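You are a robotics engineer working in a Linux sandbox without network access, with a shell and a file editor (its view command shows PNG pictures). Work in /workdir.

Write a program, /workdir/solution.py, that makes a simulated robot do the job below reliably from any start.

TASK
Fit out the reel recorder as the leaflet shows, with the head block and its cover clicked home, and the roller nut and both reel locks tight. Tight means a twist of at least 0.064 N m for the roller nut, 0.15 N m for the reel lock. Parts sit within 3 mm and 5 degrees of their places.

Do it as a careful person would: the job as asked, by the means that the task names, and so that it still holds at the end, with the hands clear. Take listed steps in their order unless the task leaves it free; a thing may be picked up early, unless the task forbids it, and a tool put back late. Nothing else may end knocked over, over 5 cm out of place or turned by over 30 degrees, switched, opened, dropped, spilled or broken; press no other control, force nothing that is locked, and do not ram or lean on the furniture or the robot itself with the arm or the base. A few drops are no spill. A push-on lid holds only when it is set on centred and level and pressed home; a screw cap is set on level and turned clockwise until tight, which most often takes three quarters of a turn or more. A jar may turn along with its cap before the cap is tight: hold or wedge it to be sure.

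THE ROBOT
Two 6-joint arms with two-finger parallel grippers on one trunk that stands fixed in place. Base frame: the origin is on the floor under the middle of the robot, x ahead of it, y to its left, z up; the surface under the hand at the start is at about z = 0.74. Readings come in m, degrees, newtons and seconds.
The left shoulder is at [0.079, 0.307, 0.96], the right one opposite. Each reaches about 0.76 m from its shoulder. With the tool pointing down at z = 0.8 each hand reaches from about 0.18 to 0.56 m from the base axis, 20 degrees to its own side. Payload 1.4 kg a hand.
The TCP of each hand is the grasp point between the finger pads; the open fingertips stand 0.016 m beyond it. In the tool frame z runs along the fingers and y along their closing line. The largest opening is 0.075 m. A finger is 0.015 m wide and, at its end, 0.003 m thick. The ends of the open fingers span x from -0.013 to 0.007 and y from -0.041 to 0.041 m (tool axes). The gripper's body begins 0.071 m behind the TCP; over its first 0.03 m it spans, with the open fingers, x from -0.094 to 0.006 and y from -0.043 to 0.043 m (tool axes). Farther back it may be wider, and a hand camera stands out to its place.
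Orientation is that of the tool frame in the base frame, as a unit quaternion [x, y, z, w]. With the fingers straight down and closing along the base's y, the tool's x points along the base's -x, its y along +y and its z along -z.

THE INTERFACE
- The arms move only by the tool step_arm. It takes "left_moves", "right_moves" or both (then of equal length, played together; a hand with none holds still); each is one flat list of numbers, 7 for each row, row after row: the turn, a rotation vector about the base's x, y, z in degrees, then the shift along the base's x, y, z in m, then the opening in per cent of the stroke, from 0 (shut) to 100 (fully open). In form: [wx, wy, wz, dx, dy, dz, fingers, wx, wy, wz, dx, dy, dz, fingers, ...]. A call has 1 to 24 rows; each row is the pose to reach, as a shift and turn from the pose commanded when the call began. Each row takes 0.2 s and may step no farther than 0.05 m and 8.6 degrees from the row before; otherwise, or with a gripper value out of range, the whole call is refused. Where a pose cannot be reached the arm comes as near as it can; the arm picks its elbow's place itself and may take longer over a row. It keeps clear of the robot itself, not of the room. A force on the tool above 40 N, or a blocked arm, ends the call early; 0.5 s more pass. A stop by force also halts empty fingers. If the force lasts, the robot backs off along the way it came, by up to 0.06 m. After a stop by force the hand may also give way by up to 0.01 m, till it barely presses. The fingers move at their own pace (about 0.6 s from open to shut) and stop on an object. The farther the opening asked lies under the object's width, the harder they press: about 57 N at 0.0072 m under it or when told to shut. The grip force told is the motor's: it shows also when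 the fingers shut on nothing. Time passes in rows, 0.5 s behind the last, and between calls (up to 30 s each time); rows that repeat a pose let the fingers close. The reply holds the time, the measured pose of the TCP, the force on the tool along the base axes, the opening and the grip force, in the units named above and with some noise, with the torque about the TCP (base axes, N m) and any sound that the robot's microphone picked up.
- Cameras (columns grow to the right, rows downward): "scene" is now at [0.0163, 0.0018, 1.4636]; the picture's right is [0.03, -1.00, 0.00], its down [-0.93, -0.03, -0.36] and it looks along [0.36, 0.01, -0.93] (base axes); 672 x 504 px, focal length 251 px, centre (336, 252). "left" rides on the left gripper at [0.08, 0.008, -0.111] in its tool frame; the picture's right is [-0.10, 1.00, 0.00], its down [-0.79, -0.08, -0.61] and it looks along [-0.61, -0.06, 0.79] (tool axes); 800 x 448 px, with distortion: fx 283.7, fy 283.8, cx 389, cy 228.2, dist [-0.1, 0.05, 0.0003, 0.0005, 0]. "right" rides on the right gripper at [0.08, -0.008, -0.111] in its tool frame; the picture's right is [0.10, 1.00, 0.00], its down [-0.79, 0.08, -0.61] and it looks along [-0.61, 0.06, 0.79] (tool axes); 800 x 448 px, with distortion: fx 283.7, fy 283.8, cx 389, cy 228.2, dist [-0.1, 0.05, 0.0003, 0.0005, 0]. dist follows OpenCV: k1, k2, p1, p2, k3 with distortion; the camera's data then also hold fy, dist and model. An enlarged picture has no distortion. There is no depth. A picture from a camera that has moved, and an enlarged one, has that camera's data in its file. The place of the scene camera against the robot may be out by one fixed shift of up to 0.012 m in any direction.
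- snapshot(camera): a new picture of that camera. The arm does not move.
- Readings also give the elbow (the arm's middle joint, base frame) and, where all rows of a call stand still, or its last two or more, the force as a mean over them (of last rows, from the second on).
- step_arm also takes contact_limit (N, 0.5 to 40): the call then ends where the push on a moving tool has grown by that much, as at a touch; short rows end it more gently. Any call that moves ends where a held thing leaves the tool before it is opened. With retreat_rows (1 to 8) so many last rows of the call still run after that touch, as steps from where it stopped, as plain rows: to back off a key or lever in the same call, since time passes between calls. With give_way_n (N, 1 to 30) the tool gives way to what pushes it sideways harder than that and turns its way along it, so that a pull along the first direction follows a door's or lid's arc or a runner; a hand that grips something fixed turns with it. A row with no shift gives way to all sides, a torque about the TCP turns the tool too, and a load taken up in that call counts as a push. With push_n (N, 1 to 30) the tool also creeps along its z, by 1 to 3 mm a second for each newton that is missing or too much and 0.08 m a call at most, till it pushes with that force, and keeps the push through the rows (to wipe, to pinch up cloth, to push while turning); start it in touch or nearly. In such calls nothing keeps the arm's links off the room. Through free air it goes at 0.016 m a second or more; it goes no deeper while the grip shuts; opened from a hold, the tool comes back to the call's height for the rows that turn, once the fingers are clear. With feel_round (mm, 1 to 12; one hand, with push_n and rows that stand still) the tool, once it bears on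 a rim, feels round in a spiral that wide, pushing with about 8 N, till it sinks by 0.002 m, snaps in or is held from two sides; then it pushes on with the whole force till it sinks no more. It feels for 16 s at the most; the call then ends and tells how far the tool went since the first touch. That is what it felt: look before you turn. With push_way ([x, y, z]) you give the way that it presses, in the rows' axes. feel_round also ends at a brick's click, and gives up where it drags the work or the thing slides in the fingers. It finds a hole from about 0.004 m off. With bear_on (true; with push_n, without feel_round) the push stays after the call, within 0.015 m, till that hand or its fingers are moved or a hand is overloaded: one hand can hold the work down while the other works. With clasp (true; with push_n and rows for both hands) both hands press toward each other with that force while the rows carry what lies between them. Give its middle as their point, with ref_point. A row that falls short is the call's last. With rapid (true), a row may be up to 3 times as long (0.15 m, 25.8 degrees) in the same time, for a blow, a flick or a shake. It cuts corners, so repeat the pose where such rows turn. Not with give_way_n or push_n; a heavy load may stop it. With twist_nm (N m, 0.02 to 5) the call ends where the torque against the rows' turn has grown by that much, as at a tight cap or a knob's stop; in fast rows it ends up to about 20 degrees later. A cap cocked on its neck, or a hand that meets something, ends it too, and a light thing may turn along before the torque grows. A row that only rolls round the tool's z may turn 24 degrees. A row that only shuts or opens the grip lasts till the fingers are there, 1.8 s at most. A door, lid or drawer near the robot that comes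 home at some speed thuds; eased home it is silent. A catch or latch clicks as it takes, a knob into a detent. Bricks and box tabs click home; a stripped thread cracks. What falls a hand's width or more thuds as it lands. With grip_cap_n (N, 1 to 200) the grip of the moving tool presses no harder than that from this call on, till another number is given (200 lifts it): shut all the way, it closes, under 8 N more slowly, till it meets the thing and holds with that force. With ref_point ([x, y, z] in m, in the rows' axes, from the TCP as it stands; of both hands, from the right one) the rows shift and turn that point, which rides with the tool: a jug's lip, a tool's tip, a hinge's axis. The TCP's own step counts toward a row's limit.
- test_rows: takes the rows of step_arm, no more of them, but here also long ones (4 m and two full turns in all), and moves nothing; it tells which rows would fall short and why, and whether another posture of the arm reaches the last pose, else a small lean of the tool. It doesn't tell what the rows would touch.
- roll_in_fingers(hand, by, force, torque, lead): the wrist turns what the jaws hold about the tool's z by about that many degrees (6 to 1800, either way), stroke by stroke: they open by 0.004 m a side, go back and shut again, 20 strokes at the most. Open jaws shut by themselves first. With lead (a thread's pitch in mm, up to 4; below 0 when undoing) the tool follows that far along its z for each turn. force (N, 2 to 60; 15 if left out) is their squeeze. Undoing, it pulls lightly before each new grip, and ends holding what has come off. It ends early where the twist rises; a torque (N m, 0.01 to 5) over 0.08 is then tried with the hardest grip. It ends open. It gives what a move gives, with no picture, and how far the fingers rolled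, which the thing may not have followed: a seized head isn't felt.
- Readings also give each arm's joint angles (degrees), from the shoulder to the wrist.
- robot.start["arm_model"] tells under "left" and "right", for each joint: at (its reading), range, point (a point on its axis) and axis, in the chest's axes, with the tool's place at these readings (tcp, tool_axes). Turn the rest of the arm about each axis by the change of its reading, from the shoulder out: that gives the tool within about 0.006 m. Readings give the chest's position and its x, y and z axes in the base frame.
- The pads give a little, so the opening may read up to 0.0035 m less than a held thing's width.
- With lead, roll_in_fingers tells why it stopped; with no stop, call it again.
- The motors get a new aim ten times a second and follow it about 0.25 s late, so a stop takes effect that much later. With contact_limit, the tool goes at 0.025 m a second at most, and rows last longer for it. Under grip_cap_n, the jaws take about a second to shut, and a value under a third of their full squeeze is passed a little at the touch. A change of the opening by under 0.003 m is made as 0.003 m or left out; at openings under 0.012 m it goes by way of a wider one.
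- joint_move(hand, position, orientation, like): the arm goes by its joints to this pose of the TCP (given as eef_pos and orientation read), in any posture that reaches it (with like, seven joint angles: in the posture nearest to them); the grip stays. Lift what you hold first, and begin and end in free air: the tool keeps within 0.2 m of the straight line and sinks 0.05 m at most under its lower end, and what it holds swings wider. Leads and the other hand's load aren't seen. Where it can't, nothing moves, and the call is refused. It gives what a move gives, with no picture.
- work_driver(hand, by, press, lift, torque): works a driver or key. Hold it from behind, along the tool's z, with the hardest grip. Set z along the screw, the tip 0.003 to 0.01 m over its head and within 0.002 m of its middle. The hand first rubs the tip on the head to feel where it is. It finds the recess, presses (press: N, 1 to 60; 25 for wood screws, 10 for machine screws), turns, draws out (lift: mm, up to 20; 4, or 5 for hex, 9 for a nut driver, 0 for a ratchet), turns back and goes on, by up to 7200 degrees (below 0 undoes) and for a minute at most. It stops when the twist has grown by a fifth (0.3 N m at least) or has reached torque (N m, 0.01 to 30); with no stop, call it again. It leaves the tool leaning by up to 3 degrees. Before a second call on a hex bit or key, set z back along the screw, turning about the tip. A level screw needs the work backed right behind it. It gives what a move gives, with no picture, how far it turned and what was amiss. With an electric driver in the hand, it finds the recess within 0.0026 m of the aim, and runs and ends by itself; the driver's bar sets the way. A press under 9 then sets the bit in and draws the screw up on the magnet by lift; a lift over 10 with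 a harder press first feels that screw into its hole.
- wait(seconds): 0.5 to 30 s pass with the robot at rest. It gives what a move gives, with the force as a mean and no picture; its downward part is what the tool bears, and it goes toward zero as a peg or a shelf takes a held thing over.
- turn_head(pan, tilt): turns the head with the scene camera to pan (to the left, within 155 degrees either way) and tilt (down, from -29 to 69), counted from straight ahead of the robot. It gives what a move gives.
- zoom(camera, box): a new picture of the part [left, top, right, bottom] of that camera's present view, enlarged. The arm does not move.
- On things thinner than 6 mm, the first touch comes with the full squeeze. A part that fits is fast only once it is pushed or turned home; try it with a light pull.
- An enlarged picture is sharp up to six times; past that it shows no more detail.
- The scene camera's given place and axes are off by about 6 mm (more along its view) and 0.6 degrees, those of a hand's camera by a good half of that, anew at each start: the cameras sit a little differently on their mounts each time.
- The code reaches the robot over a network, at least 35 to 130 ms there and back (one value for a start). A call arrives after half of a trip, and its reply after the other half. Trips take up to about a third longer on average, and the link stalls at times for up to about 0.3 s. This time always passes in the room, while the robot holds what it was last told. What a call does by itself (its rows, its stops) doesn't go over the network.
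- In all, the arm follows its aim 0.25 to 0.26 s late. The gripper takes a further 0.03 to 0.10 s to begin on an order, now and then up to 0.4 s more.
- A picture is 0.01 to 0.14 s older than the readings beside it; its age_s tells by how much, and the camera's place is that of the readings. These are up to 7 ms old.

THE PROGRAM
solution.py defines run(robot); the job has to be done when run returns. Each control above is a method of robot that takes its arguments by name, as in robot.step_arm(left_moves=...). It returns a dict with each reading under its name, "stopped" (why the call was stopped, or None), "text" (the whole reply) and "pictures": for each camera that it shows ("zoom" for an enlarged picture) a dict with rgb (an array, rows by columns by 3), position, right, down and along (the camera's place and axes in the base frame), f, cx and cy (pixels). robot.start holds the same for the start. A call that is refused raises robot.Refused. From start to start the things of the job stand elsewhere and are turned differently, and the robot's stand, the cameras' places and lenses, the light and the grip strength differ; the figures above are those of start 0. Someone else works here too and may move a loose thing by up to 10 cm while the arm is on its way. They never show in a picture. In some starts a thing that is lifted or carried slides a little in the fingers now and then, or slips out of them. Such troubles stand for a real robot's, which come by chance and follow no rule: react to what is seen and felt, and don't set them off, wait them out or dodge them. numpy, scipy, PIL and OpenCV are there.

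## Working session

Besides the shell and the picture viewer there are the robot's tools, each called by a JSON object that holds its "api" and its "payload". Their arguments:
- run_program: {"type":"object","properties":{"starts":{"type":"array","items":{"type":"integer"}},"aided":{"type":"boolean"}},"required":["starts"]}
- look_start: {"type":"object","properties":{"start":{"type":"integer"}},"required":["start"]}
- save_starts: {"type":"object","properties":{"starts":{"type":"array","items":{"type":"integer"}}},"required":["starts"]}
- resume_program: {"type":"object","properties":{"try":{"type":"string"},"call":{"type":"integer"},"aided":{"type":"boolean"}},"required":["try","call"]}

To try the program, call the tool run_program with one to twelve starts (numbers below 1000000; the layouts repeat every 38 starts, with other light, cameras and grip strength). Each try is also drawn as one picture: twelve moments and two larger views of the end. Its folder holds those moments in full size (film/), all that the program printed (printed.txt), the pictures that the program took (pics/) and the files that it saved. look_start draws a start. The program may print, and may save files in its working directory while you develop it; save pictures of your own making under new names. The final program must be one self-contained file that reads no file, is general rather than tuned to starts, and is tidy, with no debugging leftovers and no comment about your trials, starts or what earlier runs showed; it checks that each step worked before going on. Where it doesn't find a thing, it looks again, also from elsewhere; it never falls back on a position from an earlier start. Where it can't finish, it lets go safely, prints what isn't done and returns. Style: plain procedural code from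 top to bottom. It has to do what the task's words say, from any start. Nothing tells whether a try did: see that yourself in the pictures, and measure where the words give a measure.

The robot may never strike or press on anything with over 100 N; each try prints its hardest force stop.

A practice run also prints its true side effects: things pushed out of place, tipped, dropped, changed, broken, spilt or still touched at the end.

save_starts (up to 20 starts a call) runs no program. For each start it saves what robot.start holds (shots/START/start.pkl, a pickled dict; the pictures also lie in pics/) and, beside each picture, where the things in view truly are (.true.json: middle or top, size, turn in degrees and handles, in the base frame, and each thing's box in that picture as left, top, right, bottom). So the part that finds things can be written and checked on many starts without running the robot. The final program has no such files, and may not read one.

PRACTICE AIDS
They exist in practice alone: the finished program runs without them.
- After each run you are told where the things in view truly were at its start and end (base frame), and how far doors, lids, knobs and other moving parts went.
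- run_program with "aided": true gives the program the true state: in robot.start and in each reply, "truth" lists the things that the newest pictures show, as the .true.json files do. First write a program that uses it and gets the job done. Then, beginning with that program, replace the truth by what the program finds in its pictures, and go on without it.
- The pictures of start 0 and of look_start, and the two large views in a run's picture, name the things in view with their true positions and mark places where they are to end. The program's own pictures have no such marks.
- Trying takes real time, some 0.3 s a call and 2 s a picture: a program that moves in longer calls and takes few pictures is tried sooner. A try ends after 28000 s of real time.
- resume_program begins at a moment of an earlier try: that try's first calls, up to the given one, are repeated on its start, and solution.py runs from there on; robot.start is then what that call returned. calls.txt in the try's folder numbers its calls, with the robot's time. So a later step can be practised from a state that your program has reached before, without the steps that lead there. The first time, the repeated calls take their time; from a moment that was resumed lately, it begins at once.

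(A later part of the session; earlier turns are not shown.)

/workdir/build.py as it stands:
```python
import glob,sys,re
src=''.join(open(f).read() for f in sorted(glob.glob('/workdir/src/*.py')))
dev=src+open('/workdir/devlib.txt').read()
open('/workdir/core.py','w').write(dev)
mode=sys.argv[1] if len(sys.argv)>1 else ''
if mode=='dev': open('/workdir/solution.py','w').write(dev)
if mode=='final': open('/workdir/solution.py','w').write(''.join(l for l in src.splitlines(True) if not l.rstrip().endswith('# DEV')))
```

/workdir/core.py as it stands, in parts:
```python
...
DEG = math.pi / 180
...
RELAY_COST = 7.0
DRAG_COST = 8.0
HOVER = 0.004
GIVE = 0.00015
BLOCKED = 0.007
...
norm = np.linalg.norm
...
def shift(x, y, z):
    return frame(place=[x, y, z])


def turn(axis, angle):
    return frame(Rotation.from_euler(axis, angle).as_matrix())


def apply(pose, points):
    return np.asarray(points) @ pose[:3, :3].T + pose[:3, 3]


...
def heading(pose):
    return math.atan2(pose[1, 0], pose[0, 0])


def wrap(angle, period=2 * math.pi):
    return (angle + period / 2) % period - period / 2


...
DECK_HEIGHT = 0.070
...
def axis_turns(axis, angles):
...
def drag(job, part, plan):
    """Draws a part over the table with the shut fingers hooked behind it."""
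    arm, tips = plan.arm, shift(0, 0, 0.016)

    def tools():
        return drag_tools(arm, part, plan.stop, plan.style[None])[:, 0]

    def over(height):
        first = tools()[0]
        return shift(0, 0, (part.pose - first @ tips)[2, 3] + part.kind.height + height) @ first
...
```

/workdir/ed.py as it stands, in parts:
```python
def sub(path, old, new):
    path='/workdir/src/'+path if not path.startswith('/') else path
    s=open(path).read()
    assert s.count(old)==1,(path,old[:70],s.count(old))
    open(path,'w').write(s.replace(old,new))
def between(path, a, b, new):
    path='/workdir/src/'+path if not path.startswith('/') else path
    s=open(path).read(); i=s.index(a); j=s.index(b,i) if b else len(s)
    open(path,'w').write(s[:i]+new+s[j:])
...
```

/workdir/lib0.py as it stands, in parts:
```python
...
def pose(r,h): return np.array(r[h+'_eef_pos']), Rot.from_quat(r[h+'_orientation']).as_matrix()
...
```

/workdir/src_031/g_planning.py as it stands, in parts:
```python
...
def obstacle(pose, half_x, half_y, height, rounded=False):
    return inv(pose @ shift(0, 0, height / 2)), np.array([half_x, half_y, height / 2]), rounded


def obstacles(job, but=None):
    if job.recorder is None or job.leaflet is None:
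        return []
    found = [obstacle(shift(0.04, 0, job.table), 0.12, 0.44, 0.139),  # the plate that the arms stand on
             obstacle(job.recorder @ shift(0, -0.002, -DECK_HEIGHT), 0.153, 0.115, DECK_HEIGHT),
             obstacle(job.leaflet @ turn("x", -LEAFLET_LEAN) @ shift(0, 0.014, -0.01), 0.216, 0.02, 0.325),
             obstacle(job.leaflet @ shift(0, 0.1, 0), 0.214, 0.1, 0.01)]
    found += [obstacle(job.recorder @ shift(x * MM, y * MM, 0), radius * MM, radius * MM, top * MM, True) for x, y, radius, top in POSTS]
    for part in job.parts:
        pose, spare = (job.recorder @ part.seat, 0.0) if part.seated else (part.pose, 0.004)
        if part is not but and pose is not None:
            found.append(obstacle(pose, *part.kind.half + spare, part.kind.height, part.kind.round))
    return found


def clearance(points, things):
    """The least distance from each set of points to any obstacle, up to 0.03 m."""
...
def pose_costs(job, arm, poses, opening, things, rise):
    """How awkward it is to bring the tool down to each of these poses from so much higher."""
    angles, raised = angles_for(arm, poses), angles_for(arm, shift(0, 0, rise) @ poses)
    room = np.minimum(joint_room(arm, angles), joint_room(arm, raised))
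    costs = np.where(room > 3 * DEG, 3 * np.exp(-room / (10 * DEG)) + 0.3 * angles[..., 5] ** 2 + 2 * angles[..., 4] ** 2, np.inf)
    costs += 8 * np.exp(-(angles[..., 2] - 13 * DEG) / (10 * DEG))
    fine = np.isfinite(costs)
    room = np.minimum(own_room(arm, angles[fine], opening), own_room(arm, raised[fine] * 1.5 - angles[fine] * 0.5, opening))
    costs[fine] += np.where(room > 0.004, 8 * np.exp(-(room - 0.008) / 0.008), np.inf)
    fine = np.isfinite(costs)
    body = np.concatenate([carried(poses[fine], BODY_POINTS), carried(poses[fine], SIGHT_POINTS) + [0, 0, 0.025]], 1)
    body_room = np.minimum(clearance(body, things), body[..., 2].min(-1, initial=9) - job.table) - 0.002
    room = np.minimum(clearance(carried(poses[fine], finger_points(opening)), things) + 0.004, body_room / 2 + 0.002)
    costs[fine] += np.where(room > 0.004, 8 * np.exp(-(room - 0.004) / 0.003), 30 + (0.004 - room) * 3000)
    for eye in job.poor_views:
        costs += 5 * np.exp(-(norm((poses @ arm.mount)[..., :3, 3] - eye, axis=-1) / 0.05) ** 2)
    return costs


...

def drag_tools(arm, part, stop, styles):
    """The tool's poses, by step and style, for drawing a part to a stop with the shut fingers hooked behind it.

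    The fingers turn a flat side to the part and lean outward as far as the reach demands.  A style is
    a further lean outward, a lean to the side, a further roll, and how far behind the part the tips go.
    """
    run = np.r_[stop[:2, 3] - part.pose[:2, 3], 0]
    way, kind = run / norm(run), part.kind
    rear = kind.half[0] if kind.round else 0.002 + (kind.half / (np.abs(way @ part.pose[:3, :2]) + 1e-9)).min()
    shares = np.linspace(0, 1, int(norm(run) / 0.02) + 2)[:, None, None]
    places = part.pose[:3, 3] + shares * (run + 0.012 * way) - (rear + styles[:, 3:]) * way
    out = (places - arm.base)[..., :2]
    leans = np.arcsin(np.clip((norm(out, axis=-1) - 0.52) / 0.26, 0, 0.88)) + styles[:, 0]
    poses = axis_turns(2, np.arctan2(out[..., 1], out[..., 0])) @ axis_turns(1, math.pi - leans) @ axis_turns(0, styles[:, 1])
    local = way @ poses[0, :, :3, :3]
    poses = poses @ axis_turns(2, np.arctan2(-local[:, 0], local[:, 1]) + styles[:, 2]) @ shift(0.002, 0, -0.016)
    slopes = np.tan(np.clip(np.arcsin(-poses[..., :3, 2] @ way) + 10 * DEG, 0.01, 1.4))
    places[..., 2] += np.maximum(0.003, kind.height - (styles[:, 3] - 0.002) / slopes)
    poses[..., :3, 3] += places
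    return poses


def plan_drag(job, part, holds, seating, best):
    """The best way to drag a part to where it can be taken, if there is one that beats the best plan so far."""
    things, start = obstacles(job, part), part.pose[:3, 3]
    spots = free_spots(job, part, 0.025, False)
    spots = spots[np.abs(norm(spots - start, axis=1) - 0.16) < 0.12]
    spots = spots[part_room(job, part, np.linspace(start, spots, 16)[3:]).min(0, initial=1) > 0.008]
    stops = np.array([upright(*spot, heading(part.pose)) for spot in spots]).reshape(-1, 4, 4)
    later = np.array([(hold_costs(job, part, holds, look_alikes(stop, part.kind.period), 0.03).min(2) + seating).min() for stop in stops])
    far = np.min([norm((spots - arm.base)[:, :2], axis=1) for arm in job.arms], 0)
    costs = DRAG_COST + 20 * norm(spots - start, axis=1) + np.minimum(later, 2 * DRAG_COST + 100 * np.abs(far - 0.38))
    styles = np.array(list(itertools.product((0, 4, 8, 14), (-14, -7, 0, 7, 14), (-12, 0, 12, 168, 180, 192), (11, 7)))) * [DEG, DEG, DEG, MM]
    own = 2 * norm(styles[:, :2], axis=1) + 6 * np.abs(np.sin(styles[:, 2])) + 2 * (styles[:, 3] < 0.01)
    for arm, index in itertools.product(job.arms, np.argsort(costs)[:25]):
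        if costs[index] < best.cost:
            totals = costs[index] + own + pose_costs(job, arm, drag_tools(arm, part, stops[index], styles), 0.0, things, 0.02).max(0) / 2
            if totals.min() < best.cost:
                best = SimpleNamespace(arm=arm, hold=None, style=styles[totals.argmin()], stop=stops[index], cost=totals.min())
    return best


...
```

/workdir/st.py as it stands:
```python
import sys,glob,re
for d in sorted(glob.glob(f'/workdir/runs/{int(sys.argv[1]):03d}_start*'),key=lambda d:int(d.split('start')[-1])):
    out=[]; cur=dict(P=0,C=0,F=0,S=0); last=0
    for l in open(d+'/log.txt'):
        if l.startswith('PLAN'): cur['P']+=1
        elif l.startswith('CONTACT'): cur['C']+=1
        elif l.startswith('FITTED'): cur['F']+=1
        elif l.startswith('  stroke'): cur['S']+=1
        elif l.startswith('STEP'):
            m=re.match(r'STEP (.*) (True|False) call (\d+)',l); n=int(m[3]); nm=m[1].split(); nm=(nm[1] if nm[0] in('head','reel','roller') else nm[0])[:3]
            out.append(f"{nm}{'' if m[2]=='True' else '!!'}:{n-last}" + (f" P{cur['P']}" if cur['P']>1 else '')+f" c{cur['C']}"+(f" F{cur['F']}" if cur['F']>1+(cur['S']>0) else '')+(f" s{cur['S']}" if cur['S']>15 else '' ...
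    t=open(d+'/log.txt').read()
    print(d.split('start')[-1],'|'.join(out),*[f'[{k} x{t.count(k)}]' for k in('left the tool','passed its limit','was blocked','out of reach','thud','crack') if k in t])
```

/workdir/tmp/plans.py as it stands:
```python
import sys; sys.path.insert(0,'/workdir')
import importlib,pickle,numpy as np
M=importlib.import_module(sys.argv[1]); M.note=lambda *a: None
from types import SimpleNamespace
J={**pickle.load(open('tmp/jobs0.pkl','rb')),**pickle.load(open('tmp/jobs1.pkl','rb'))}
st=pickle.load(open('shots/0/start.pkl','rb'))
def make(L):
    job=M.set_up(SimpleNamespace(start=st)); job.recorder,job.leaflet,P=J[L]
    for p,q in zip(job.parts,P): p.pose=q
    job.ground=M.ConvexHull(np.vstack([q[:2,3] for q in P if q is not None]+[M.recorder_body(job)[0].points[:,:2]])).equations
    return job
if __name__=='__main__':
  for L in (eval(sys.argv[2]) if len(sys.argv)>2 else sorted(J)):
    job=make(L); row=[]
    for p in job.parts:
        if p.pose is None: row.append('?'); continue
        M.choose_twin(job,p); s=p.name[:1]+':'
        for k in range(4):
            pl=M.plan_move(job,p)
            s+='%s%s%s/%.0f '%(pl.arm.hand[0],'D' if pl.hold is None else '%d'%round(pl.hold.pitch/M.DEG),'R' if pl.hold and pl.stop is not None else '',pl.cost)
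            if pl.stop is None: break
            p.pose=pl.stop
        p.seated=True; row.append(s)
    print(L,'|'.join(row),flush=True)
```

```bash
cd /workdir; python3 - <<'E'
from ed import *
sub(G,'''def obstacles(job, but=None):
''','''def recorder_box(job):
    return obstacle(job.recorder @ shift(0, -0.002, -DECK_HEIGHT), 0.156, 0.118, DECK_HEIGHT)


def obstacles(job, but=None):
''')
sub(G,'''             obstacle(job.recorder @ shift(0, -0.002, -DECK_HEIGHT), 0.153, 0.115, DECK_HEIGHT),
             obstacle(job.leaflet @ turn''','''             recorder_box(job),
             obstacle(job.leaflet @ turn''')
sub(G,'''    for eye in job.poor_views:
        costs += 5 * np.exp(-(norm((poses @ arm.mount)[..., :3, 3] - eye, axis=-1) / 0.05) ** 2)
''','''    eyes = (poses @ arm.mount)[..., :3, 3]
    sight = np.linspace(poses[fine][:, :3, 3] - [0, 0, 0.015], eyes[fine] + [0, 0, 0.02], 12, axis=1)[:, 2:]
    costs[fine] += HIDDEN_COST * (clearance(sight, [recorder_box(job)]) < 0.002)
    for eye in job.poor_views:
        costs += 5 * np.exp(-(norm(eyes - eye, axis=-1) / 0.05) ** 2)
''')
sub(A,'''DRAG_COST = 8.0
''','''DRAG_COST = 8.0
HIDDEN_COST = 15.0
''')
between(G,'def drag_tools(','def plan_drag(','''def hook_places(part, way, gaps):
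    """Where the finger tips begin and end a drag, from the part's middle: in a reel's window, or else so far behind the part."""
    kind = part.kind
    if kind.reel:
        aside = wrap(math.atan2(way[1], way[0]) - heading(part.pose), math.pi)
        return apply(turn("z", np.clip(aside, -30 * DEG, 30 * DEG) - aside), 0.042 * way), 0.054 * way
    rear = kind.half[0] if kind.round else 0.002 + (kind.half / (np.abs(way @ part.pose[:3, :2]) + 1e-9)).min()
    return -(rear + gaps) * way, (0.012 - rear - gaps) * way


def drag_tools(arm, part, stop, styles):
    """The tool's poses, by step and style, for drawing a part to a stop with the shut fingers as a hook.

    The fingers turn a flat side to the part and lean outward as far as the reach demands.  A style is
    a further lean outward, a lean to the side, a further roll, and how far behind the part the tips go.
    """
    run = np.r_[stop[:2, 3] - part.pose[:2, 3], 0]
    way = run / norm(run)
    first, last = hook_places(part, way, styles[:, 3:])
    shares = np.linspace(0, 1, int(norm(run) / 0.02) + 2)[:, None, None]
    places = part.pose[:3, 3] + first + shares * (run + last - first)
    out = (places - arm.base)[..., :2]
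    leans = np.arcsin(np.clip((norm(out, axis=-1) - 0.52) / 0.26, 0, 0.88)) + styles[:, 0]
    poses = axis_turns(2, np.arctan2(out[..., 1], out[..., 0])) @ axis_turns(1, math.pi - leans) @ axis_turns(0, styles[:, 1])
    local = way @ poses[0, :, :3, :3]
    poses = poses @ axis_turns(2, np.arctan2(-local[:, 0], local[:, 1]) + styles[:, 2]) @ shift(0.002, 0, -0.016)
    slopes = np.tan(np.clip(np.arcsin(-poses[..., :3, 2] @ way) + 10 * DEG, 0.01, 1.4))
    poses[..., :3, 3] += places
    poses[..., 2, 3] += np.maximum(0.003, part.kind.height - (styles[:, 3] - 0.002) / slopes)
    return poses


''')
sub(I,'''"""Draws a part over the table with the shut fingers hooked behind it."""''','''"""Draws a part over the table with the shut fingers as a hook."""''')
E
grep -n "def between" -A6 ed.py; grep -n "^def plan_drag\|^def drag_tools\|^def hook_places" src/g_planning.py; python3 build.py
export OMP_NUM_THREADS=1 OPENBLAS_NUM_THREADS=1; (timeout 570 python3 tmp/plans.py core_old > tmp/p0.txt 2>&1 &  timeout 570 python3 tmp/plans.py core > tmp/p1.txt 2>&1; wait); wc -l tmp/p0.txt tmp/p1.txt; diff tmp/p0.txt tmp/p1.txt | grep '^[<>]' | sort -s -k2,2n
```

```text
6:def between(path, a, b, new):
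7-    path='/workdir/src/'+path if not path.startswith('/') else path
8-    s=open(path).read(); i=s.index(a); j=s.index(b,i) if b else len(s)
9-    open(path,'w').write(s[:i]+new+s[j:])
10-A,B,C,D,E,F,G,H,I,J='a_geometry.py b_shapes.py c_vision.py d_arm.py e_motion.py f_looking.py g_planning.py h_survey.py i_handling.py j_job.py'.split()
171:def hook_places(part, way, gaps):
181:def drag_tools(arm, part, stop, styles):
203:def plan_drag(job, part, holds, seating, best):
  22 tmp/p0.txt
  22 tmp/p1.txt
  44 total
< 5 g:l18/4 |g:r30/8 |h:l36R/12 l0/1 |h:rD/20 r24/7 |p:l12/3 |r:r12/3 |r:r0R/12 l18/3 |b:l18/4 |r:l24/7 |r:r24/5 
> 5 g:l18/4 |g:r30/8 |h:l36R/12 l0/1 |h:rD/21 r24/8 |p:l12/3 |r:r12/3 |r:r6R/12 l18/3 |b:l18/4 |r:l24/8 |r:r24/5 
< 6 g:l24/10 |g:l0/3 |h:l-6/2 |h:r6/2 |p:l24/4 |r:r6/2 |r:r0/2 |b:l18/4 |r:r0/3 |r:l0/2 
> 6 g:l12/3 |g:l-24/11 |h:l-6/2 |h:r6/2 |p:l24/4 |r:r6/2 |r:r0/2 |b:l18/4 |r:r0/3 |r:l0/2 
< 9 g:l0/1 |g:r30/8 |h:l24R/12 l0/2 |h:r6/2 |p:l6/2 |r:r0/3 |r:r30/9 |b:l18/5 |r:l30/8 |r:r12/4 
> 9 g:l0/1 |g:r30/8 |h:l24R/12 l0/2 |h:r6/2 |p:l6/2 |r:r6/3 |r:r30/9 |b:l18/5 |r:l30/8 |r:r12/4 
< 18 g:l18/3 |g:r12/3 |h:l18/4 |h:rD/24 r6/3 |p:lD/25 l24/6 |r:r6/2 |r:r30/9 |b:r36/14 |r:l30/8 |r:r18/4 
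> 18 g:l18/3 |g:r12/3 |h:l18/4 |h:rD/24 r6/3 |p:lD/25 l24/6 |r:r12/2 |r:r30/9 |b:r36/15 |r:l30/8 |r:r18/4 
< 19 g:l42R/14 l0/1 |g:r0/3 |h:l12/8 |h:r36/11 |p:l0/2 |r:r18/4 |r:l6/2 |b:l6/3 |r:l24/6 |r:r30/9 
> 19 g:l42R/14 l0/1 |g:r0/3 |h:l12/23 |h:r36/11 |p:l0/2 |r:r18/4 |r:l6/2 |b:l6/3 |r:l24/6 |r:r30/9 
```

```bash
cd /workdir; export OMP_NUM_THREADS=1 OPENBLAS_NUM_THREADS=1; (timeout 570 python3 tmp/plans.py core_old "[26,37]+list(range(27,37))" > tmp/p2.txt 2>&1 &  timeout 570 python3 tmp/plans.py core "[26,37]+list(range(27,37))" > tmp/p3.txt 2>&1; wait); wc -l tmp/p2.txt tmp/p3.txt; diff tmp/p2.txt tmp/p3.txt | grep '^[<>]' | sort -s -k2,2n; tail -1 tmp/p1.txt
```

```text
  12 tmp/p2.txt
  12 tmp/p3.txt
  24 total
< 26 g:l42R/14 l0/2 |g:r0/2 |h:l6/2 |h:r6/3 |p:l18/4 |r:r42R/17 r0/2 |r:rD/59 r24/7 |b:l36/15 |r:l18/4 |r:r0/3 
> 26 g:l42R/14 l0/2 |g:r0/2 |h:l6/2 |h:r6/3 |p:l18/4 |r:r42R/18 r0/2 |r:rD/17 r24/5 |b:l36/15 |r:l18/4 |r:r0/3 
< 29 g:l0/1 |g:r30/8 |h:l0/2 |h:r24/4 |p:lD/16 l24/4 |r:r0/2 |r:r24/7 |b:l24/7 |r:l12/4 |r:r30/15 
> 29 g:l0/1 |g:r30/8 |h:l0/2 |h:r24/4 |p:lD/16 l24/4 |r:r0/2 |r:r24/7 |b:l24/7 |r:l12/5 |r:r30/16 
< 30 g:l18/4 |g:rD/16 r12/3 |h:l6/2 |h:r30/9 |p:lD/16 l24/5 |r:r12/3 |r:r0R/25 l42/16 |b:l36/13 |r:l24/5 |r:r30/9 
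> 30 g:l24/4 |g:rD/16 r12/3 |h:l6/2 |h:r30/9 |p:lD/16 l24/5 |r:r12/3 |r:r0R/25 l42/16 |b:l36/13 |r:l24/5 |r:r30/9 
< 32 g:l0/1 |g:r18/3 |h:lD/16 l24/5 |h:r36/13 |p:l18/4 |r:r36/11 |r:r0R/13 l24/5 |b:l24/6 |r:l12/4 |r:r36/13 
> 32 g:l0/1 |g:r18/3 |h:lD/16 l24/5 |h:r36/13 |p:l18/4 |r:r36/11 |r:r6R/13 l24/5 |b:l24/6 |r:l12/4 |r:r36/13 
< 33 g:l24/4 |g:r0/3 |h:l0/2 |h:r6/2 |p:l6/2 |r:r0/1 |r:rD/16 r18/5 |b:l24/7 |r:l18/5 |r:r0/2 
> 33 g:l24/4 |g:r0/3 |h:l0/2 |h:r6/2 |p:l6/2 |r:r0/1 |r:rD/16 r12/5 |b:l24/7 |r:l18/5 |r:r0/2 
< 34 g:l0/3 |g:r-24/11 |h:l0/1 |h:r0/3 |p:l18/5 |r:r12/3 |r:r24/6 |b:l6/3 |r:l0/2 |r:r6/3 
> 34 g:l0/4 |g:r-24/11 |h:l0/1 |h:r0/3 |p:l18/5 |r:r12/3 |r:r24/6 |b:l6/3 |r:l0/2 |r:r6/3 
< 35 g:l0/2 |g:r24/4 |h:l-24/10 |h:r6/10 |p:l0/2 |r:r0/3 |r:r0R/12 l18/3 |b:l12/4 |r:l24/5 |r:r12/4 
> 35 g:l0/2 |g:r24/4 |h:l-24/10 |h:r6/10 |p:l0/2 |r:r0/3 |r:r0R/12 l18/3 |b:l12/4 |r:l24/6 |r:r12/4 
< 37 g:l24/9 |g:r0/1 |h:l0/2 |h:r18/3 |p:l0/2 |r:r0/2 |r:r18/6 |b:l24/6 |r:l24/5 |r:r0/3 
> 37 g:l-24/15 |g:r0/1 |h:l0/2 |h:r18/3 |p:l0/2 |r:r0/2 |r:r18/6 |b:l24/6 |r:l24/5 |r:r0/3 
25 g:l0/2 |g:r18/4 |h:l0/9 |h:r12/5 |p:l42R/13 l0/1 |r:r6/2 |r:l24/6 |b:l0/3 |r:l24/5 |r:r12/3 
```

```bash
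cd /workdir && ls && python3 build.py dev && wc -l solution.py && diff -r src src_031 | head -300
```

```text
__pycache__
build.py
core.py
core_old.py
ct.sh
dev.py
devlib.txt
ed.py
exp1.py
exp2.py
exp3.py
kin0.py
lg.sh
lib0.py
mc.py
mont.py
mp.py
pfit.py
pics
runs
seg.sh
shots
solution.py
solution_020.py
solution_025.py
solution_029.py
solution_030.py
solution_031.py
src
src_020
src_024
src_025
src_026b
src_029
src_030
src_031
st.py
start0
tmp
vis0.py
1949 solution.py
diff -r src/a_geometry.py src_031/a_geometry.py
22d21
< HIDDEN_COST = 15.0
diff -r src/b_shapes.py src_031/b_shapes.py
73d72
<     outer, inner = 55.4, 49.5
75,76c74,75
<         window = np.vstack([circle(0, 0, 58.1, 12, 20, middle - outer, middle + outer), circle(0, 0, 22.7, 12, 12, middle + inner, middle - inner)])
<         blade = np.vstack([circle(0, 0, 63.7, 12, 6, middle + outer, middle + 180 - outer), circle(0, 0, 22, 12, 2, middle + inner, middle + 180 - inner)])
---
>         window = np.vstack([circle(0, 0, 58.1, 12, 20, middle - 53, middle + 53), circle(0, 0, 22.7, 12, 12, middle - 48, middle + 48)[::-1]])
>         blade = np.vstack([circle(0, 0, 63.7, 12, 6, middle + 53, middle + 127), circle(0, 0, 22, 12, 2, middle + 48, middle + 132)])
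86,87c85
<     return SimpleNamespace(shape=shape, half=np.array(size[:2]) * MM, height=size[2] * MM, period=period * DEG,
<                            round=size[0] == size[1], reel=size[0] == size[1] and period > 0,
---
>     return SimpleNamespace(shape=shape, half=np.array(size[:2]) * MM, height=size[2] * MM, round=size[0] == size[1], period=period * DEG,
diff -r src/f_looking.py src_031/f_looking.py
43c43
<     return PLAIN_REEL if kind.reel else kind.shape
---
>     return PLAIN_REEL if kind.round and kind.period else kind.shape
diff -r src/g_planning.py src_031/g_planning.py
31,34d30
< def recorder_box(job):
<     return obstacle(job.recorder @ shift(0, -0.002, -DECK_HEIGHT), 0.156, 0.118, DECK_HEIGHT)
< 
< 
39c35
<              recorder_box(job),
---
>              obstacle(job.recorder @ shift(0, -0.002, -DECK_HEIGHT), 0.153, 0.115, DECK_HEIGHT),
106,108d101
<     eyes = (poses @ arm.mount)[..., :3, 3]
<     sight = np.linspace(poses[fine][:, :3, 3] - [0, 0, 0.015], eyes[fine] + [0, 0, 0.02], 12, axis=1)[:, 2:]
<     costs[fine] += HIDDEN_COST * (clearance(sight, [recorder_box(job)]) < 0.002)
110c103
<         costs += 5 * np.exp(-(norm(eyes - eye, axis=-1) / 0.05) ** 2)
---
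>         costs += 5 * np.exp(-(norm((poses @ arm.mount)[..., :3, 3] - eye, axis=-1) / 0.05) ** 2)
171,180d163
< def hook_places(part, way, gaps):
<     """Where the finger tips begin and end a drag, from the part's middle: in a reel's window, or else so far behind the part."""
<     kind = part.kind
<     if kind.reel:
<         aside = wrap(math.atan2(way[1], way[0]) - heading(part.pose), math.pi)
<         return apply(turn("z", np.clip(aside, -30 * DEG, 30 * DEG) - aside), 0.042 * way), 0.054 * way
<     rear = kind.half[0] if kind.round else 0.002 + (kind.half / (np.abs(way @ part.pose[:3, :2]) + 1e-9)).min()
<     return -(rear + gaps) * way, (0.012 - rear - gaps) * way
< 
< 
182c165
<     """The tool's poses, by step and style, for drawing a part to a stop with the shut fingers as a hook.
---
>     """The tool's poses, by step and style, for drawing a part to a stop with the shut fingers hooked behind it.
188,189c171,172
<     way = run / norm(run)
<     first, last = hook_places(part, way, styles[:, 3:])
---
>     way, kind = run / norm(run), part.kind
>     rear = kind.half[0] if kind.round else 0.002 + (kind.half / (np.abs(way @ part.pose[:3, :2]) + 1e-9)).min()
191c174
<     places = part.pose[:3, 3] + first + shares * (run + last - first)
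---
>     places = part.pose[:3, 3] + shares * (run + 0.012 * way) - (rear + styles[:, 3:]) * way
197a181
>     places[..., 2] += np.maximum(0.003, kind.height - (styles[:, 3] - 0.002) / slopes)
199d182
<     poses[..., 2, 3] += np.maximum(0.003, part.kind.height - (styles[:, 3] - 0.002) / slopes)
diff -r src/i_handling.py src_031/i_handling.py
10,13c10
<     """Measures a loose part from the hand above it.
< 
<     A reel is known by its outline alone, even in the hand's shadow, and is sought at every turn and at several heights.
<     """
---
>     """Measures a loose part from the hand above it."""
18c15
<     yaws = DEG * (np.arange(-90, 90, 5) if kind.reel else np.arange(-9, 10, 3) if kind.period else np.zeros(1))
---
>     yaws = np.arange(-9, 10, 3) * DEG if kind.period else (0.0,)
20,23c17
<     fits, spread = [], [0.01, 0.01, 0.004, 0.015, 0.015, 0.06]
<     for rise in (0, -0.004, 0.004, -0.008, 0.008) if kind.reel else (0,):
<         if all(fit.share < 0.8 for fit in fits):
<             fits += [fit_part(close, kind, guess @ upright(0, 0, rise, flip), spread, blockers, reach, yaws) for flip in flips]
---
>     fits = [fit_part(close, kind, guess @ turn("z", flip), [0.01, 0.01, 0.004, 0.015, 0.015, 0.06], blockers, reach, yaws) for flip in flips]
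28,29c22
<     afloat = min(abs(pose[2, 3] - job.table), abs(pose[2, 3] - job.recorder[2, 3])) > 0.018
<     if afloat or fit.share < (0.5 if match > 0.02 else 0.6 if kind.reel else 0.8):
---
>     if fit.share < (0.5 if match > 0.02 else 0.8) or min(abs(pose[2, 3] - job.table), abs(pose[2, 3] - job.recorder[2, 3])) > 0.018:
42d34
<         yaws = np.arange(-30, 31, 6) * DEG if kind.reel else (0.0,)
44c36
<             other = fit_part(close, kind, inv(arm.mount) @ turn("y", tip * DEG) @ arm.holding, spread, view.hand, 0.01, yaws)
---
>             other = fit_part(close, kind, inv(arm.mount) @ turn("y", tip * DEG) @ arm.holding, spread, view.hand, 0.01)
117c109
<     """Draws a part over the table with the shut fingers as a hook."""
---
>     """Draws a part over the table with the shut fingers hooked behind it."""
```

{"api": "run_program", "payload": {"starts": [26,102,33,71,113,44,57,68]}}

```text
start 26: the program ran to its end; ended at 2095 s after 1177 calls; force stops 0; side effects: none; picture: runs/033_start26/film.png
truly, at the start (base frame, m): reel recorder middle [0.45, -0.038, 0.79], turned -90.0 degrees; guide roller middle [0.696, 0.336, 0.748], turned 101.0 degrees; guide roller middle [0.53, -0.271, 0.748], turned -10.0 degrees; rubber pinch roller middle [0.429, 0.389, 0.746], turned -115.0 degrees; red tape reel middle [0.76, -0.303, 0.746], turned 98.0 degrees; empty blue reel middle [0.541, 0.227, 0.746], turned -88.0 degrees; head block middle [0.293, 0.296, 0.749], turned -80.0 degrees; head cover middle [0.542, -0.376, 0.756], turned 53.0 degrees; roller nut middle [0.654, -0.113, 0.747], turned 118.0 degrees; reel lock middle [0.369, 0.225, 0.749], turned -97.0 degrees; reel lock middle [0.278, -0.404, 0.749], turned -110.0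 degrees
truly, at the end (base frame, m): reel recorder middle [0.45, -0.038, 0.79], turned -90.0 degrees; guide roller middle [0.387, 0.078, 0.822], turned 16.0 degrees; guide roller middle [0.388, -0.154, 0.822], turned 150.0 degrees; rubber pinch roller middle [0.376, -0.098, 0.82], turned -142.0 degrees; red tape reel middle [0.492, 0.038, 0.822], turned 15.0 degrees; empty blue reel middle [0.492, -0.114, 0.822], turned -150.0 degrees; head cover middle [0.384, -0.01, 0.826], turned -89.0 degrees; roller nut middle [0.376, -0.099, 0.833], turned 18.0 degrees; reel lock middle [0.491, 0.038, 0.837], turned -163.0 degrees; reel lock middle [0.492, -0.114, 0.837], turned -138.0 degrees
All parts are fitted.

start 102: the program ran to its end; ended at 2026 s after 1162 calls; force stops 0; side effects: none; picture: runs/033_start102/film.png
truly, at the start (base frame, m): reel recorder middle [0.45, -0.038, 0.79], turned -90.0 degrees; guide roller middle [0.696, 0.337, 0.748], turned 101.0 degrees; guide roller middle [0.53, -0.271, 0.748], turned -10.0 degrees; rubber pinch roller middle [0.429, 0.39, 0.746], turned -115.0 degrees; red tape reel middle [0.76, -0.303, 0.746], turned 98.0 degrees; empty blue reel middle [0.541, 0.227, 0.746], turned -88.0 degrees; head block middle [0.293, 0.296, 0.749], turned -80.0 degrees; head cover middle [0.542, -0.375, 0.756], turned 53.0 degrees; roller nut middle [0.654, -0.112, 0.747], turned 118.0 degrees; reel lock middle [0.369, 0.226, 0.749], turned -97.0 degrees; reel lock middle [0.278, -0.404, 0.749], turned -110.0 degrees
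truly, at the end (base frame, m): reel recorder middle [0.45, -0.038, 0.79], turned -90.0 degrees; guide roller middle [0.387, 0.078, 0.822], turned 32.0 degrees; guide roller middle [0.389, -0.154, 0.822], turned 155.0 degrees; rubber pinch roller middle [0.376, -0.098, 0.82], turned -144.0 degrees; red tape reel middle [0.491, 0.039, 0.822], turned 91.0 degrees; empty blue reel middle [0.492, -0.113, 0.822], turned -133.0 degrees; head cover middle [0.384, -0.01, 0.826], turned 91.0 degrees; roller nut middle [0.376, -0.098, 0.833], turned 20.0 degrees; reel lock middle [0.491, 0.039, 0.837], turned -166.0 degrees; reel lock middle [0.492, -0.113, 0.837], turned -135.0 degrees
All parts are fitted.

start 33: the program ran to its end; ended at 1679 s after 916 calls; force stops 0; side effects: none; picture: runs/033_start33/film.png
truly, at the start (base frame, m): reel recorder middle [0.382, -0.062, 0.79], turned -119.0 degrees; guide roller middle [0.598, 0.31, 0.748], turned -39.0 degrees; guide roller middle [0.524, -0.465, 0.748], turned -170.0 degrees; rubber pinch roller middle [0.317, 0.191, 0.746], turned -25.0 degrees; red tape reel middle [0.636, -0.311, 0.746], turned -178.0 degrees; empty blue reel middle [0.487, 0.217, 0.746], turned -77.0 degrees; head block middle [0.345, 0.528, 0.749], turned 96.0 degrees; head cover middle [0.51, -0.361, 0.756], turned 179.0 degrees; roller nut middle [0.394, -0.33, 0.747], turned 79.0 degrees; reel lock middle [0.367, 0.289, 0.749], turned -38.0 degrees; reel lock middle [0.399, -0.415, 0.749], turned 163.0 degrees
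truly, at the end (base frame, m): reel recorder middle [0.382, -0.062, 0.79], turned -119.0 degrees; guide roller middle [0.384, 0.069, 0.822], turned -8.0 degrees; guide roller middle [0.271, -0.133, 0.822], turned -106.0 degrees; rubber pinch roller middle [0.288, -0.078, 0.82], turned 18.0 degrees; red tape reel middle [0.456, -0.016, 0.822], turned -147.0 degrees; empty blue reel middle [0.381, -0.149, 0.822], turned -119.0 degrees; head cover middle [0.338, -0.006, 0.826], turned -119.0 degrees; roller nut middle [0.288, -0.079, 0.833], turned 50.0 degrees; reel lock middle [0.455, -0.016, 0.837], turned -54.0 degrees; reel lock middle [0.381, -0.149, 0.837], turned 114.0 degrees
All parts are fitted.

start 71: the program ran to its end; ended at 1665 s after 971 calls; force stops 0; side effects: none; picture: runs/033_start71/film.png
truly, at the start (base frame, m): reel recorder middle [0.382, -0.062, 0.79], turned -119.0 degrees; guide roller middle [0.598, 0.31, 0.748], turned -38.0 degrees; guide roller middle [0.524, -0.465, 0.748], turned -169.0 degrees; rubber pinch roller middle [0.317, 0.191, 0.746], turned -25.0 degrees; red tape reel middle [0.637, -0.311, 0.746], turned -178.0 degrees; empty blue reel middle [0.487, 0.217, 0.746], turned -77.0 degrees; head block middle [0.344, 0.528, 0.749], turned 96.0 degrees; head cover middle [0.51, -0.361, 0.756], turned 179.0 degrees; roller nut middle [0.394, -0.33, 0.747], turned 79.0 degrees; reel lock middle [0.367, 0.289, 0.749], turned -38.0 degrees; reel lock middle [0.399, -0.415, 0.749], turned 163.0 degrees
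truly, at the end (base frame, m): reel recorder middle [0.382, -0.062, 0.79], turned -119.0 degrees; guide roller middle [0.384, 0.07, 0.822], turned -5.0 degrees; guide roller middle [0.271, -0.134, 0.822], turned 160.0 degrees; rubber pinch roller middle [0.288, -0.079, 0.82], turned 22.0 degrees; red tape reel middle [0.456, -0.016, 0.822], turned -128.0 degrees; empty blue reel middle [0.382, -0.15, 0.822], turned -120.0 degrees; head cover middle [0.338, -0.006, 0.826], turned -119.0 degrees; roller nut middle [0.288, -0.079, 0.833], turned 49.0 degrees; reel lock middle [0.455, -0.016, 0.837], turned -44.0 degrees; reel lock middle [0.382, -0.149, 0.837], turned 108.0 degrees
All parts are fitted.

start 113: the program ran to its end; ended at 1820 s after 1042 calls; force stops 0; side effects: none; picture: runs/033_start113/film.png
truly, at the start (base frame, m): reel recorder middle [0.401, -0.008, 0.79], turned -94.0 degrees; guide roller middle [0.416, -0.522, 0.748], turned 168.0 degrees; rubber pinch roller middle [0.32, 0.472, 0.746], turned -10.0 degrees; red tape reel middle [0.39, -0.277, 0.746], turned -177.0 degrees; empty blue reel middle [0.41, 0.25, 0.746], turned -91.0 degrees; head block middle [0.271, 0.339, 0.749], turned -176.0 degrees; head cover middle [0.589, -0.339, 0.756], turned -32.0 degrees; roller nut middle [0.277, -0.408, 0.747], turned 174.0 degrees; reel lock middle [0.622, 0.28, 0.749], turned -160.0 degrees; reel lock middle [0.461, -0.381, 0.749], turned 1.0 degrees
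truly, at the end (base frame, m): reel recorder middle [0.401, -0.008, 0.79], turned -94.0 degrees; guide roller middle [0.331, -0.119, 0.822], turned 144.0 degrees; guide roller middle [0.347, 0.112, 0.822], turned -85.0 degrees; rubber pinch roller middle [0.323, -0.062, 0.82], turned -8.0 degrees; red tape reel middle [0.448, 0.064, 0.822], turned 86.0 degrees; empty blue reel middle [0.437, -0.087, 0.822], turned -93.0 degrees; head cover middle [0.337, 0.024, 0.826], turned 86.0 degrees; roller nut middle [0.323, -0.063, 0.833], turned -161.0 degrees; reel lock middle [0.448, 0.065, 0.837], turned -146.0 degrees; reel lock middle [0.438, -0.087, 0.837], turned -48.0 degrees
All parts are fitted.

start 44: the program ran to its end; ended at 1591 s after 884 calls; force stops 0; side effects: none; picture: runs/033_start44/film.png
truly, at the start (base frame, m): reel recorder middle [0.345, -0.023, 0.79], turned 174.0 degrees; guide roller middle [0.55, 0.428, 0.748], turned -37.0 degrees; guide roller middle [0.573, 0.016, 0.748], turned 110.0 degrees; rubber pinch roller middle [0.602, 0.426, 0.746], turned 116.0 degrees; red tape reel middle [0.371, -0.283, 0.746], turned -42.0 degrees; empty blue reel middle [0.595, 0.231, 0.746], turned 56.0 degrees; head block middle [0.304, 0.307, 0.749], turned 153.0 degrees; head cover middle [0.373, -0.436, 0.756], turned 117.0 degrees; roller nut middle [0.492, -0.25, 0.747], turned 1.0 degrees; reel lock middle [0.39, 0.284, 0.749], turned 54.0 degrees; reel lock middle [0.477, -0.404, 0.749], turned -2.0 degrees; recorder leaflet middle [0.709, -0.097, 0.873], turned -90.0 degrees
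truly, at the end (base frame, m): reel recorder middle [0.345, -0.023, 0.79], turned 174.0 degrees; guide roller middle [0.466, 0.027, 0.822], turned -25.0 degrees; guide roller middle [0.235, 0.051, 0.822], turned 44.0 degrees; rubber pinch roller middle [0.292, 0.057, 0.82], turned -8.0 degrees; red tape reel middle [0.415, -0.073, 0.822], turned -6.0 degrees; empty blue reel middle [0.264, -0.057, 0.822], turned -6.0 degrees; head cover middle [0.379, 0.039, 0.826], turned 174.0 degrees; roller nut middle [0.293, 0.056, 0.833], turned 117.0 degrees; reel lock middle [0.265, -0.057, 0.837], turned 68.0 degrees; reel lock middle [0.416, -0.073, 0.837], turned -51.0 degrees
All parts are fitted.

start 57: the program ran to its end; ended at 1740 s after 964 calls; force stops 0; side effects: none; picture: runs/033_start57/film.png
truly, at the start (base frame, m): reel recorder middle [0.406, 0.183, 0.79], turned -91.0 degrees; guide roller middle [0.604, 0.613, 0.748], turned 54.0 degrees; guide roller middle [0.352, -0.189, 0.748], turned 109.0 degrees; rubber pinch roller middle [0.483, 0.405, 0.746], turned 111.0 degrees; red tape reel middle [0.334, -0.076, 0.746], turned -8.0 degrees; empty blue reel middle [0.339, 0.443, 0.746], turned -106.0 degrees; head block middle [0.569, 0.274, 0.749], turned -150.0 degrees; head cover middle [0.555, -0.084, 0.756], turned 18.0 degrees; roller nut middle [0.535, -0.157, 0.747], turned 133.0 degrees; reel lock middle [0.495, 0.641, 0.749], turned -172.0 degrees; reel lock middle [0.431, -0.265, 0.749], turned -170.0 degrees
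truly, at the end (base frame, m): reel recorder middle [0.406, 0.183, 0.79], turned -91.0 degrees; guide roller middle [0.346, 0.3, 0.822], turned -78.0 degrees; guide roller middle [0.343, 0.068, 0.822], turned 65.0 degrees; rubber pinch roller middle [0.331, 0.125, 0.82], turned 100.0 degrees; red tape reel middle [0.449, 0.259, 0.822], turned 89.0 degrees; empty blue reel middle [0.447, 0.107, 0.822], turned -91.0 degrees; head cover middle [0.341, 0.212, 0.826], turned 89.0 degrees; roller nut middle [0.332, 0.124, 0.833], turned 132.0 degrees; reel lock middle [0.45, 0.259, 0.837], turned 79.0 degrees; reel lock middle [0.447, 0.107, 0.837], turned -141.0 degrees
All parts are fitted.

start 68: the program ran to its end; ended at 2400 s after 1365 calls; force stops 0; side effects: none; picture: runs/033_start68/film.png
truly, at the start (base frame, m): reel recorder middle [0.525, 0.063, 0.79], turned -89.0 degrees; guide roller middle [0.376, 0.159, 0.748], turned 24.0 degrees; guide roller middle [0.736, -0.326, 0.748], turned -29.0 degrees; rubber pinch roller middle [0.703, 0.477, 0.746], turned -38.0 degrees; red tape reel middle [0.535, -0.173, 0.746], turned 180.0 degrees; empty blue reel middle [0.605, 0.322, 0.746], turned -93.0 degrees; head block middle [0.388, 0.315, 0.749], turned -42.0 degrees; head cover middle [0.482, -0.298, 0.756], turned 21.0 degrees; roller nut middle [0.523, -0.416, 0.747], turned -98.0 degrees; reel lock middle [0.466, 0.345, 0.749], turned -15.0 degrees; reel lock middle [0.374, -0.131, 0.749], turned -149.0 degrees
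truly, at the end (base frame, m): reel recorder middle [0.526, 0.063, 0.79], turned -89.0 degrees; guide roller middle [0.462, 0.179, 0.822], turned -46.0 degrees; guide roller middle [0.465, -0.054, 0.822], turned 65.0 degrees; rubber pinch roller middle [0.481, 0.023, 0.824], turned -38.0 degrees; red tape reel middle [0.566, 0.14, 0.822], turned -72.0 degrees; empty blue reel middle [0.569, -0.012, 0.822], turned -38.0 degrees; head cover middle [0.459, 0.09, 0.826], turned 91.0 degrees; roller nut middle [0.452, 0.002, 0.833], turned -53.0 degrees; reel lock middle [0.566, 0.14, 0.837], turned -39.0 degrees; reel lock middle [0.569, -0.012, 0.837], turned -146.0 degrees
All parts are fitted.
```

```bash
cd /workdir && python3 st.py 33 | tail -30; ls runs/033_start68 runs/033_start68/film; cat runs/033_start68/printed.txt | head -50
```

```text
26 gui:99 c2|gui:55 c2|blo:60 c2|cov:80 P2 c2|pin:68 c3|nut:180 P2 c2|red:98 P2 c3|blu:222 P2 c10|loc:158 c2|loc:155 c2 [left the tool x1]
33 gui:94 c2|gui:62 c2|blo:65 c2|cov:66 c2|pin:52 c2|nut:143 c2|red:73 P2 c2|blu:51 c1|loc:157 c2|loc:151 c2
44 gui:90 c2|gui:68 c2|blo:52 c2|cov:56 c2|pin:62 c3|nut:146 c2|red:61 c2|blu:57 c2|loc:144 c2|loc:146 c2
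57 gui:165 P3 c2|gui:51 c2|blo:69 c2|cov:48 c1|pin:51 c2|nut:150 c2|red:48 c2|blu:50 c2|loc:150 c2|loc:181 c3 [left the tool x1]
68 gui:92 c2|gui:84 P2 c2|blo:58 c2|cov:71 c2|pin:83 P2 c2|nut:163 c2|red:98 P2 c2|blu:184 c10|loc:183 c2 F4 s20|loc:347 P2 c4 s29
71 gui:96 c2|gui:70 P2 c2|blo:76 c2|cov:61 c2|pin:57 c2|nut:146 c2|red:84 P2 c2|blu:82 c4|loc:152 c2|loc:145 c2
102 gui:110 c2|gui:56 c2|blo:64 c2|cov:53 c2|pin:55 c2|nut:182 P2 c2|red:71 P2 c2|blu:255 P2 c11|loc:160 c2|loc:154 c2
113 gui:133 P2 c2|gui:130 P3 c2|blo:60 c2|cov:80 P2 c2|pin:53 c2|nut:146 c2|red:61 c2|blu:69 c2|loc:154 c2|loc:154 c2 [left the tool x1] [thud x1]
runs/033_start68:
calls.txt
film
film.png
job_1016.pkl
job_1363.pkl
job_176.pkl
job_234.pkl
job_305.pkl
job_388.pkl
job_551.pkl
job_649.pkl
job_833.pkl
job_92.pkl
log.txt
pics
printed.txt
solution.py

runs/033_start68/film:
00_0s.png
01_47s.png
02_134s.png
03_226s.png
04_348s.png
05_541s.png
06_832s.png
07_1029s.png
08_1271s.png
09_1569s.png
10_2038s.png
11_2400s.png
All parts are fitted.
```

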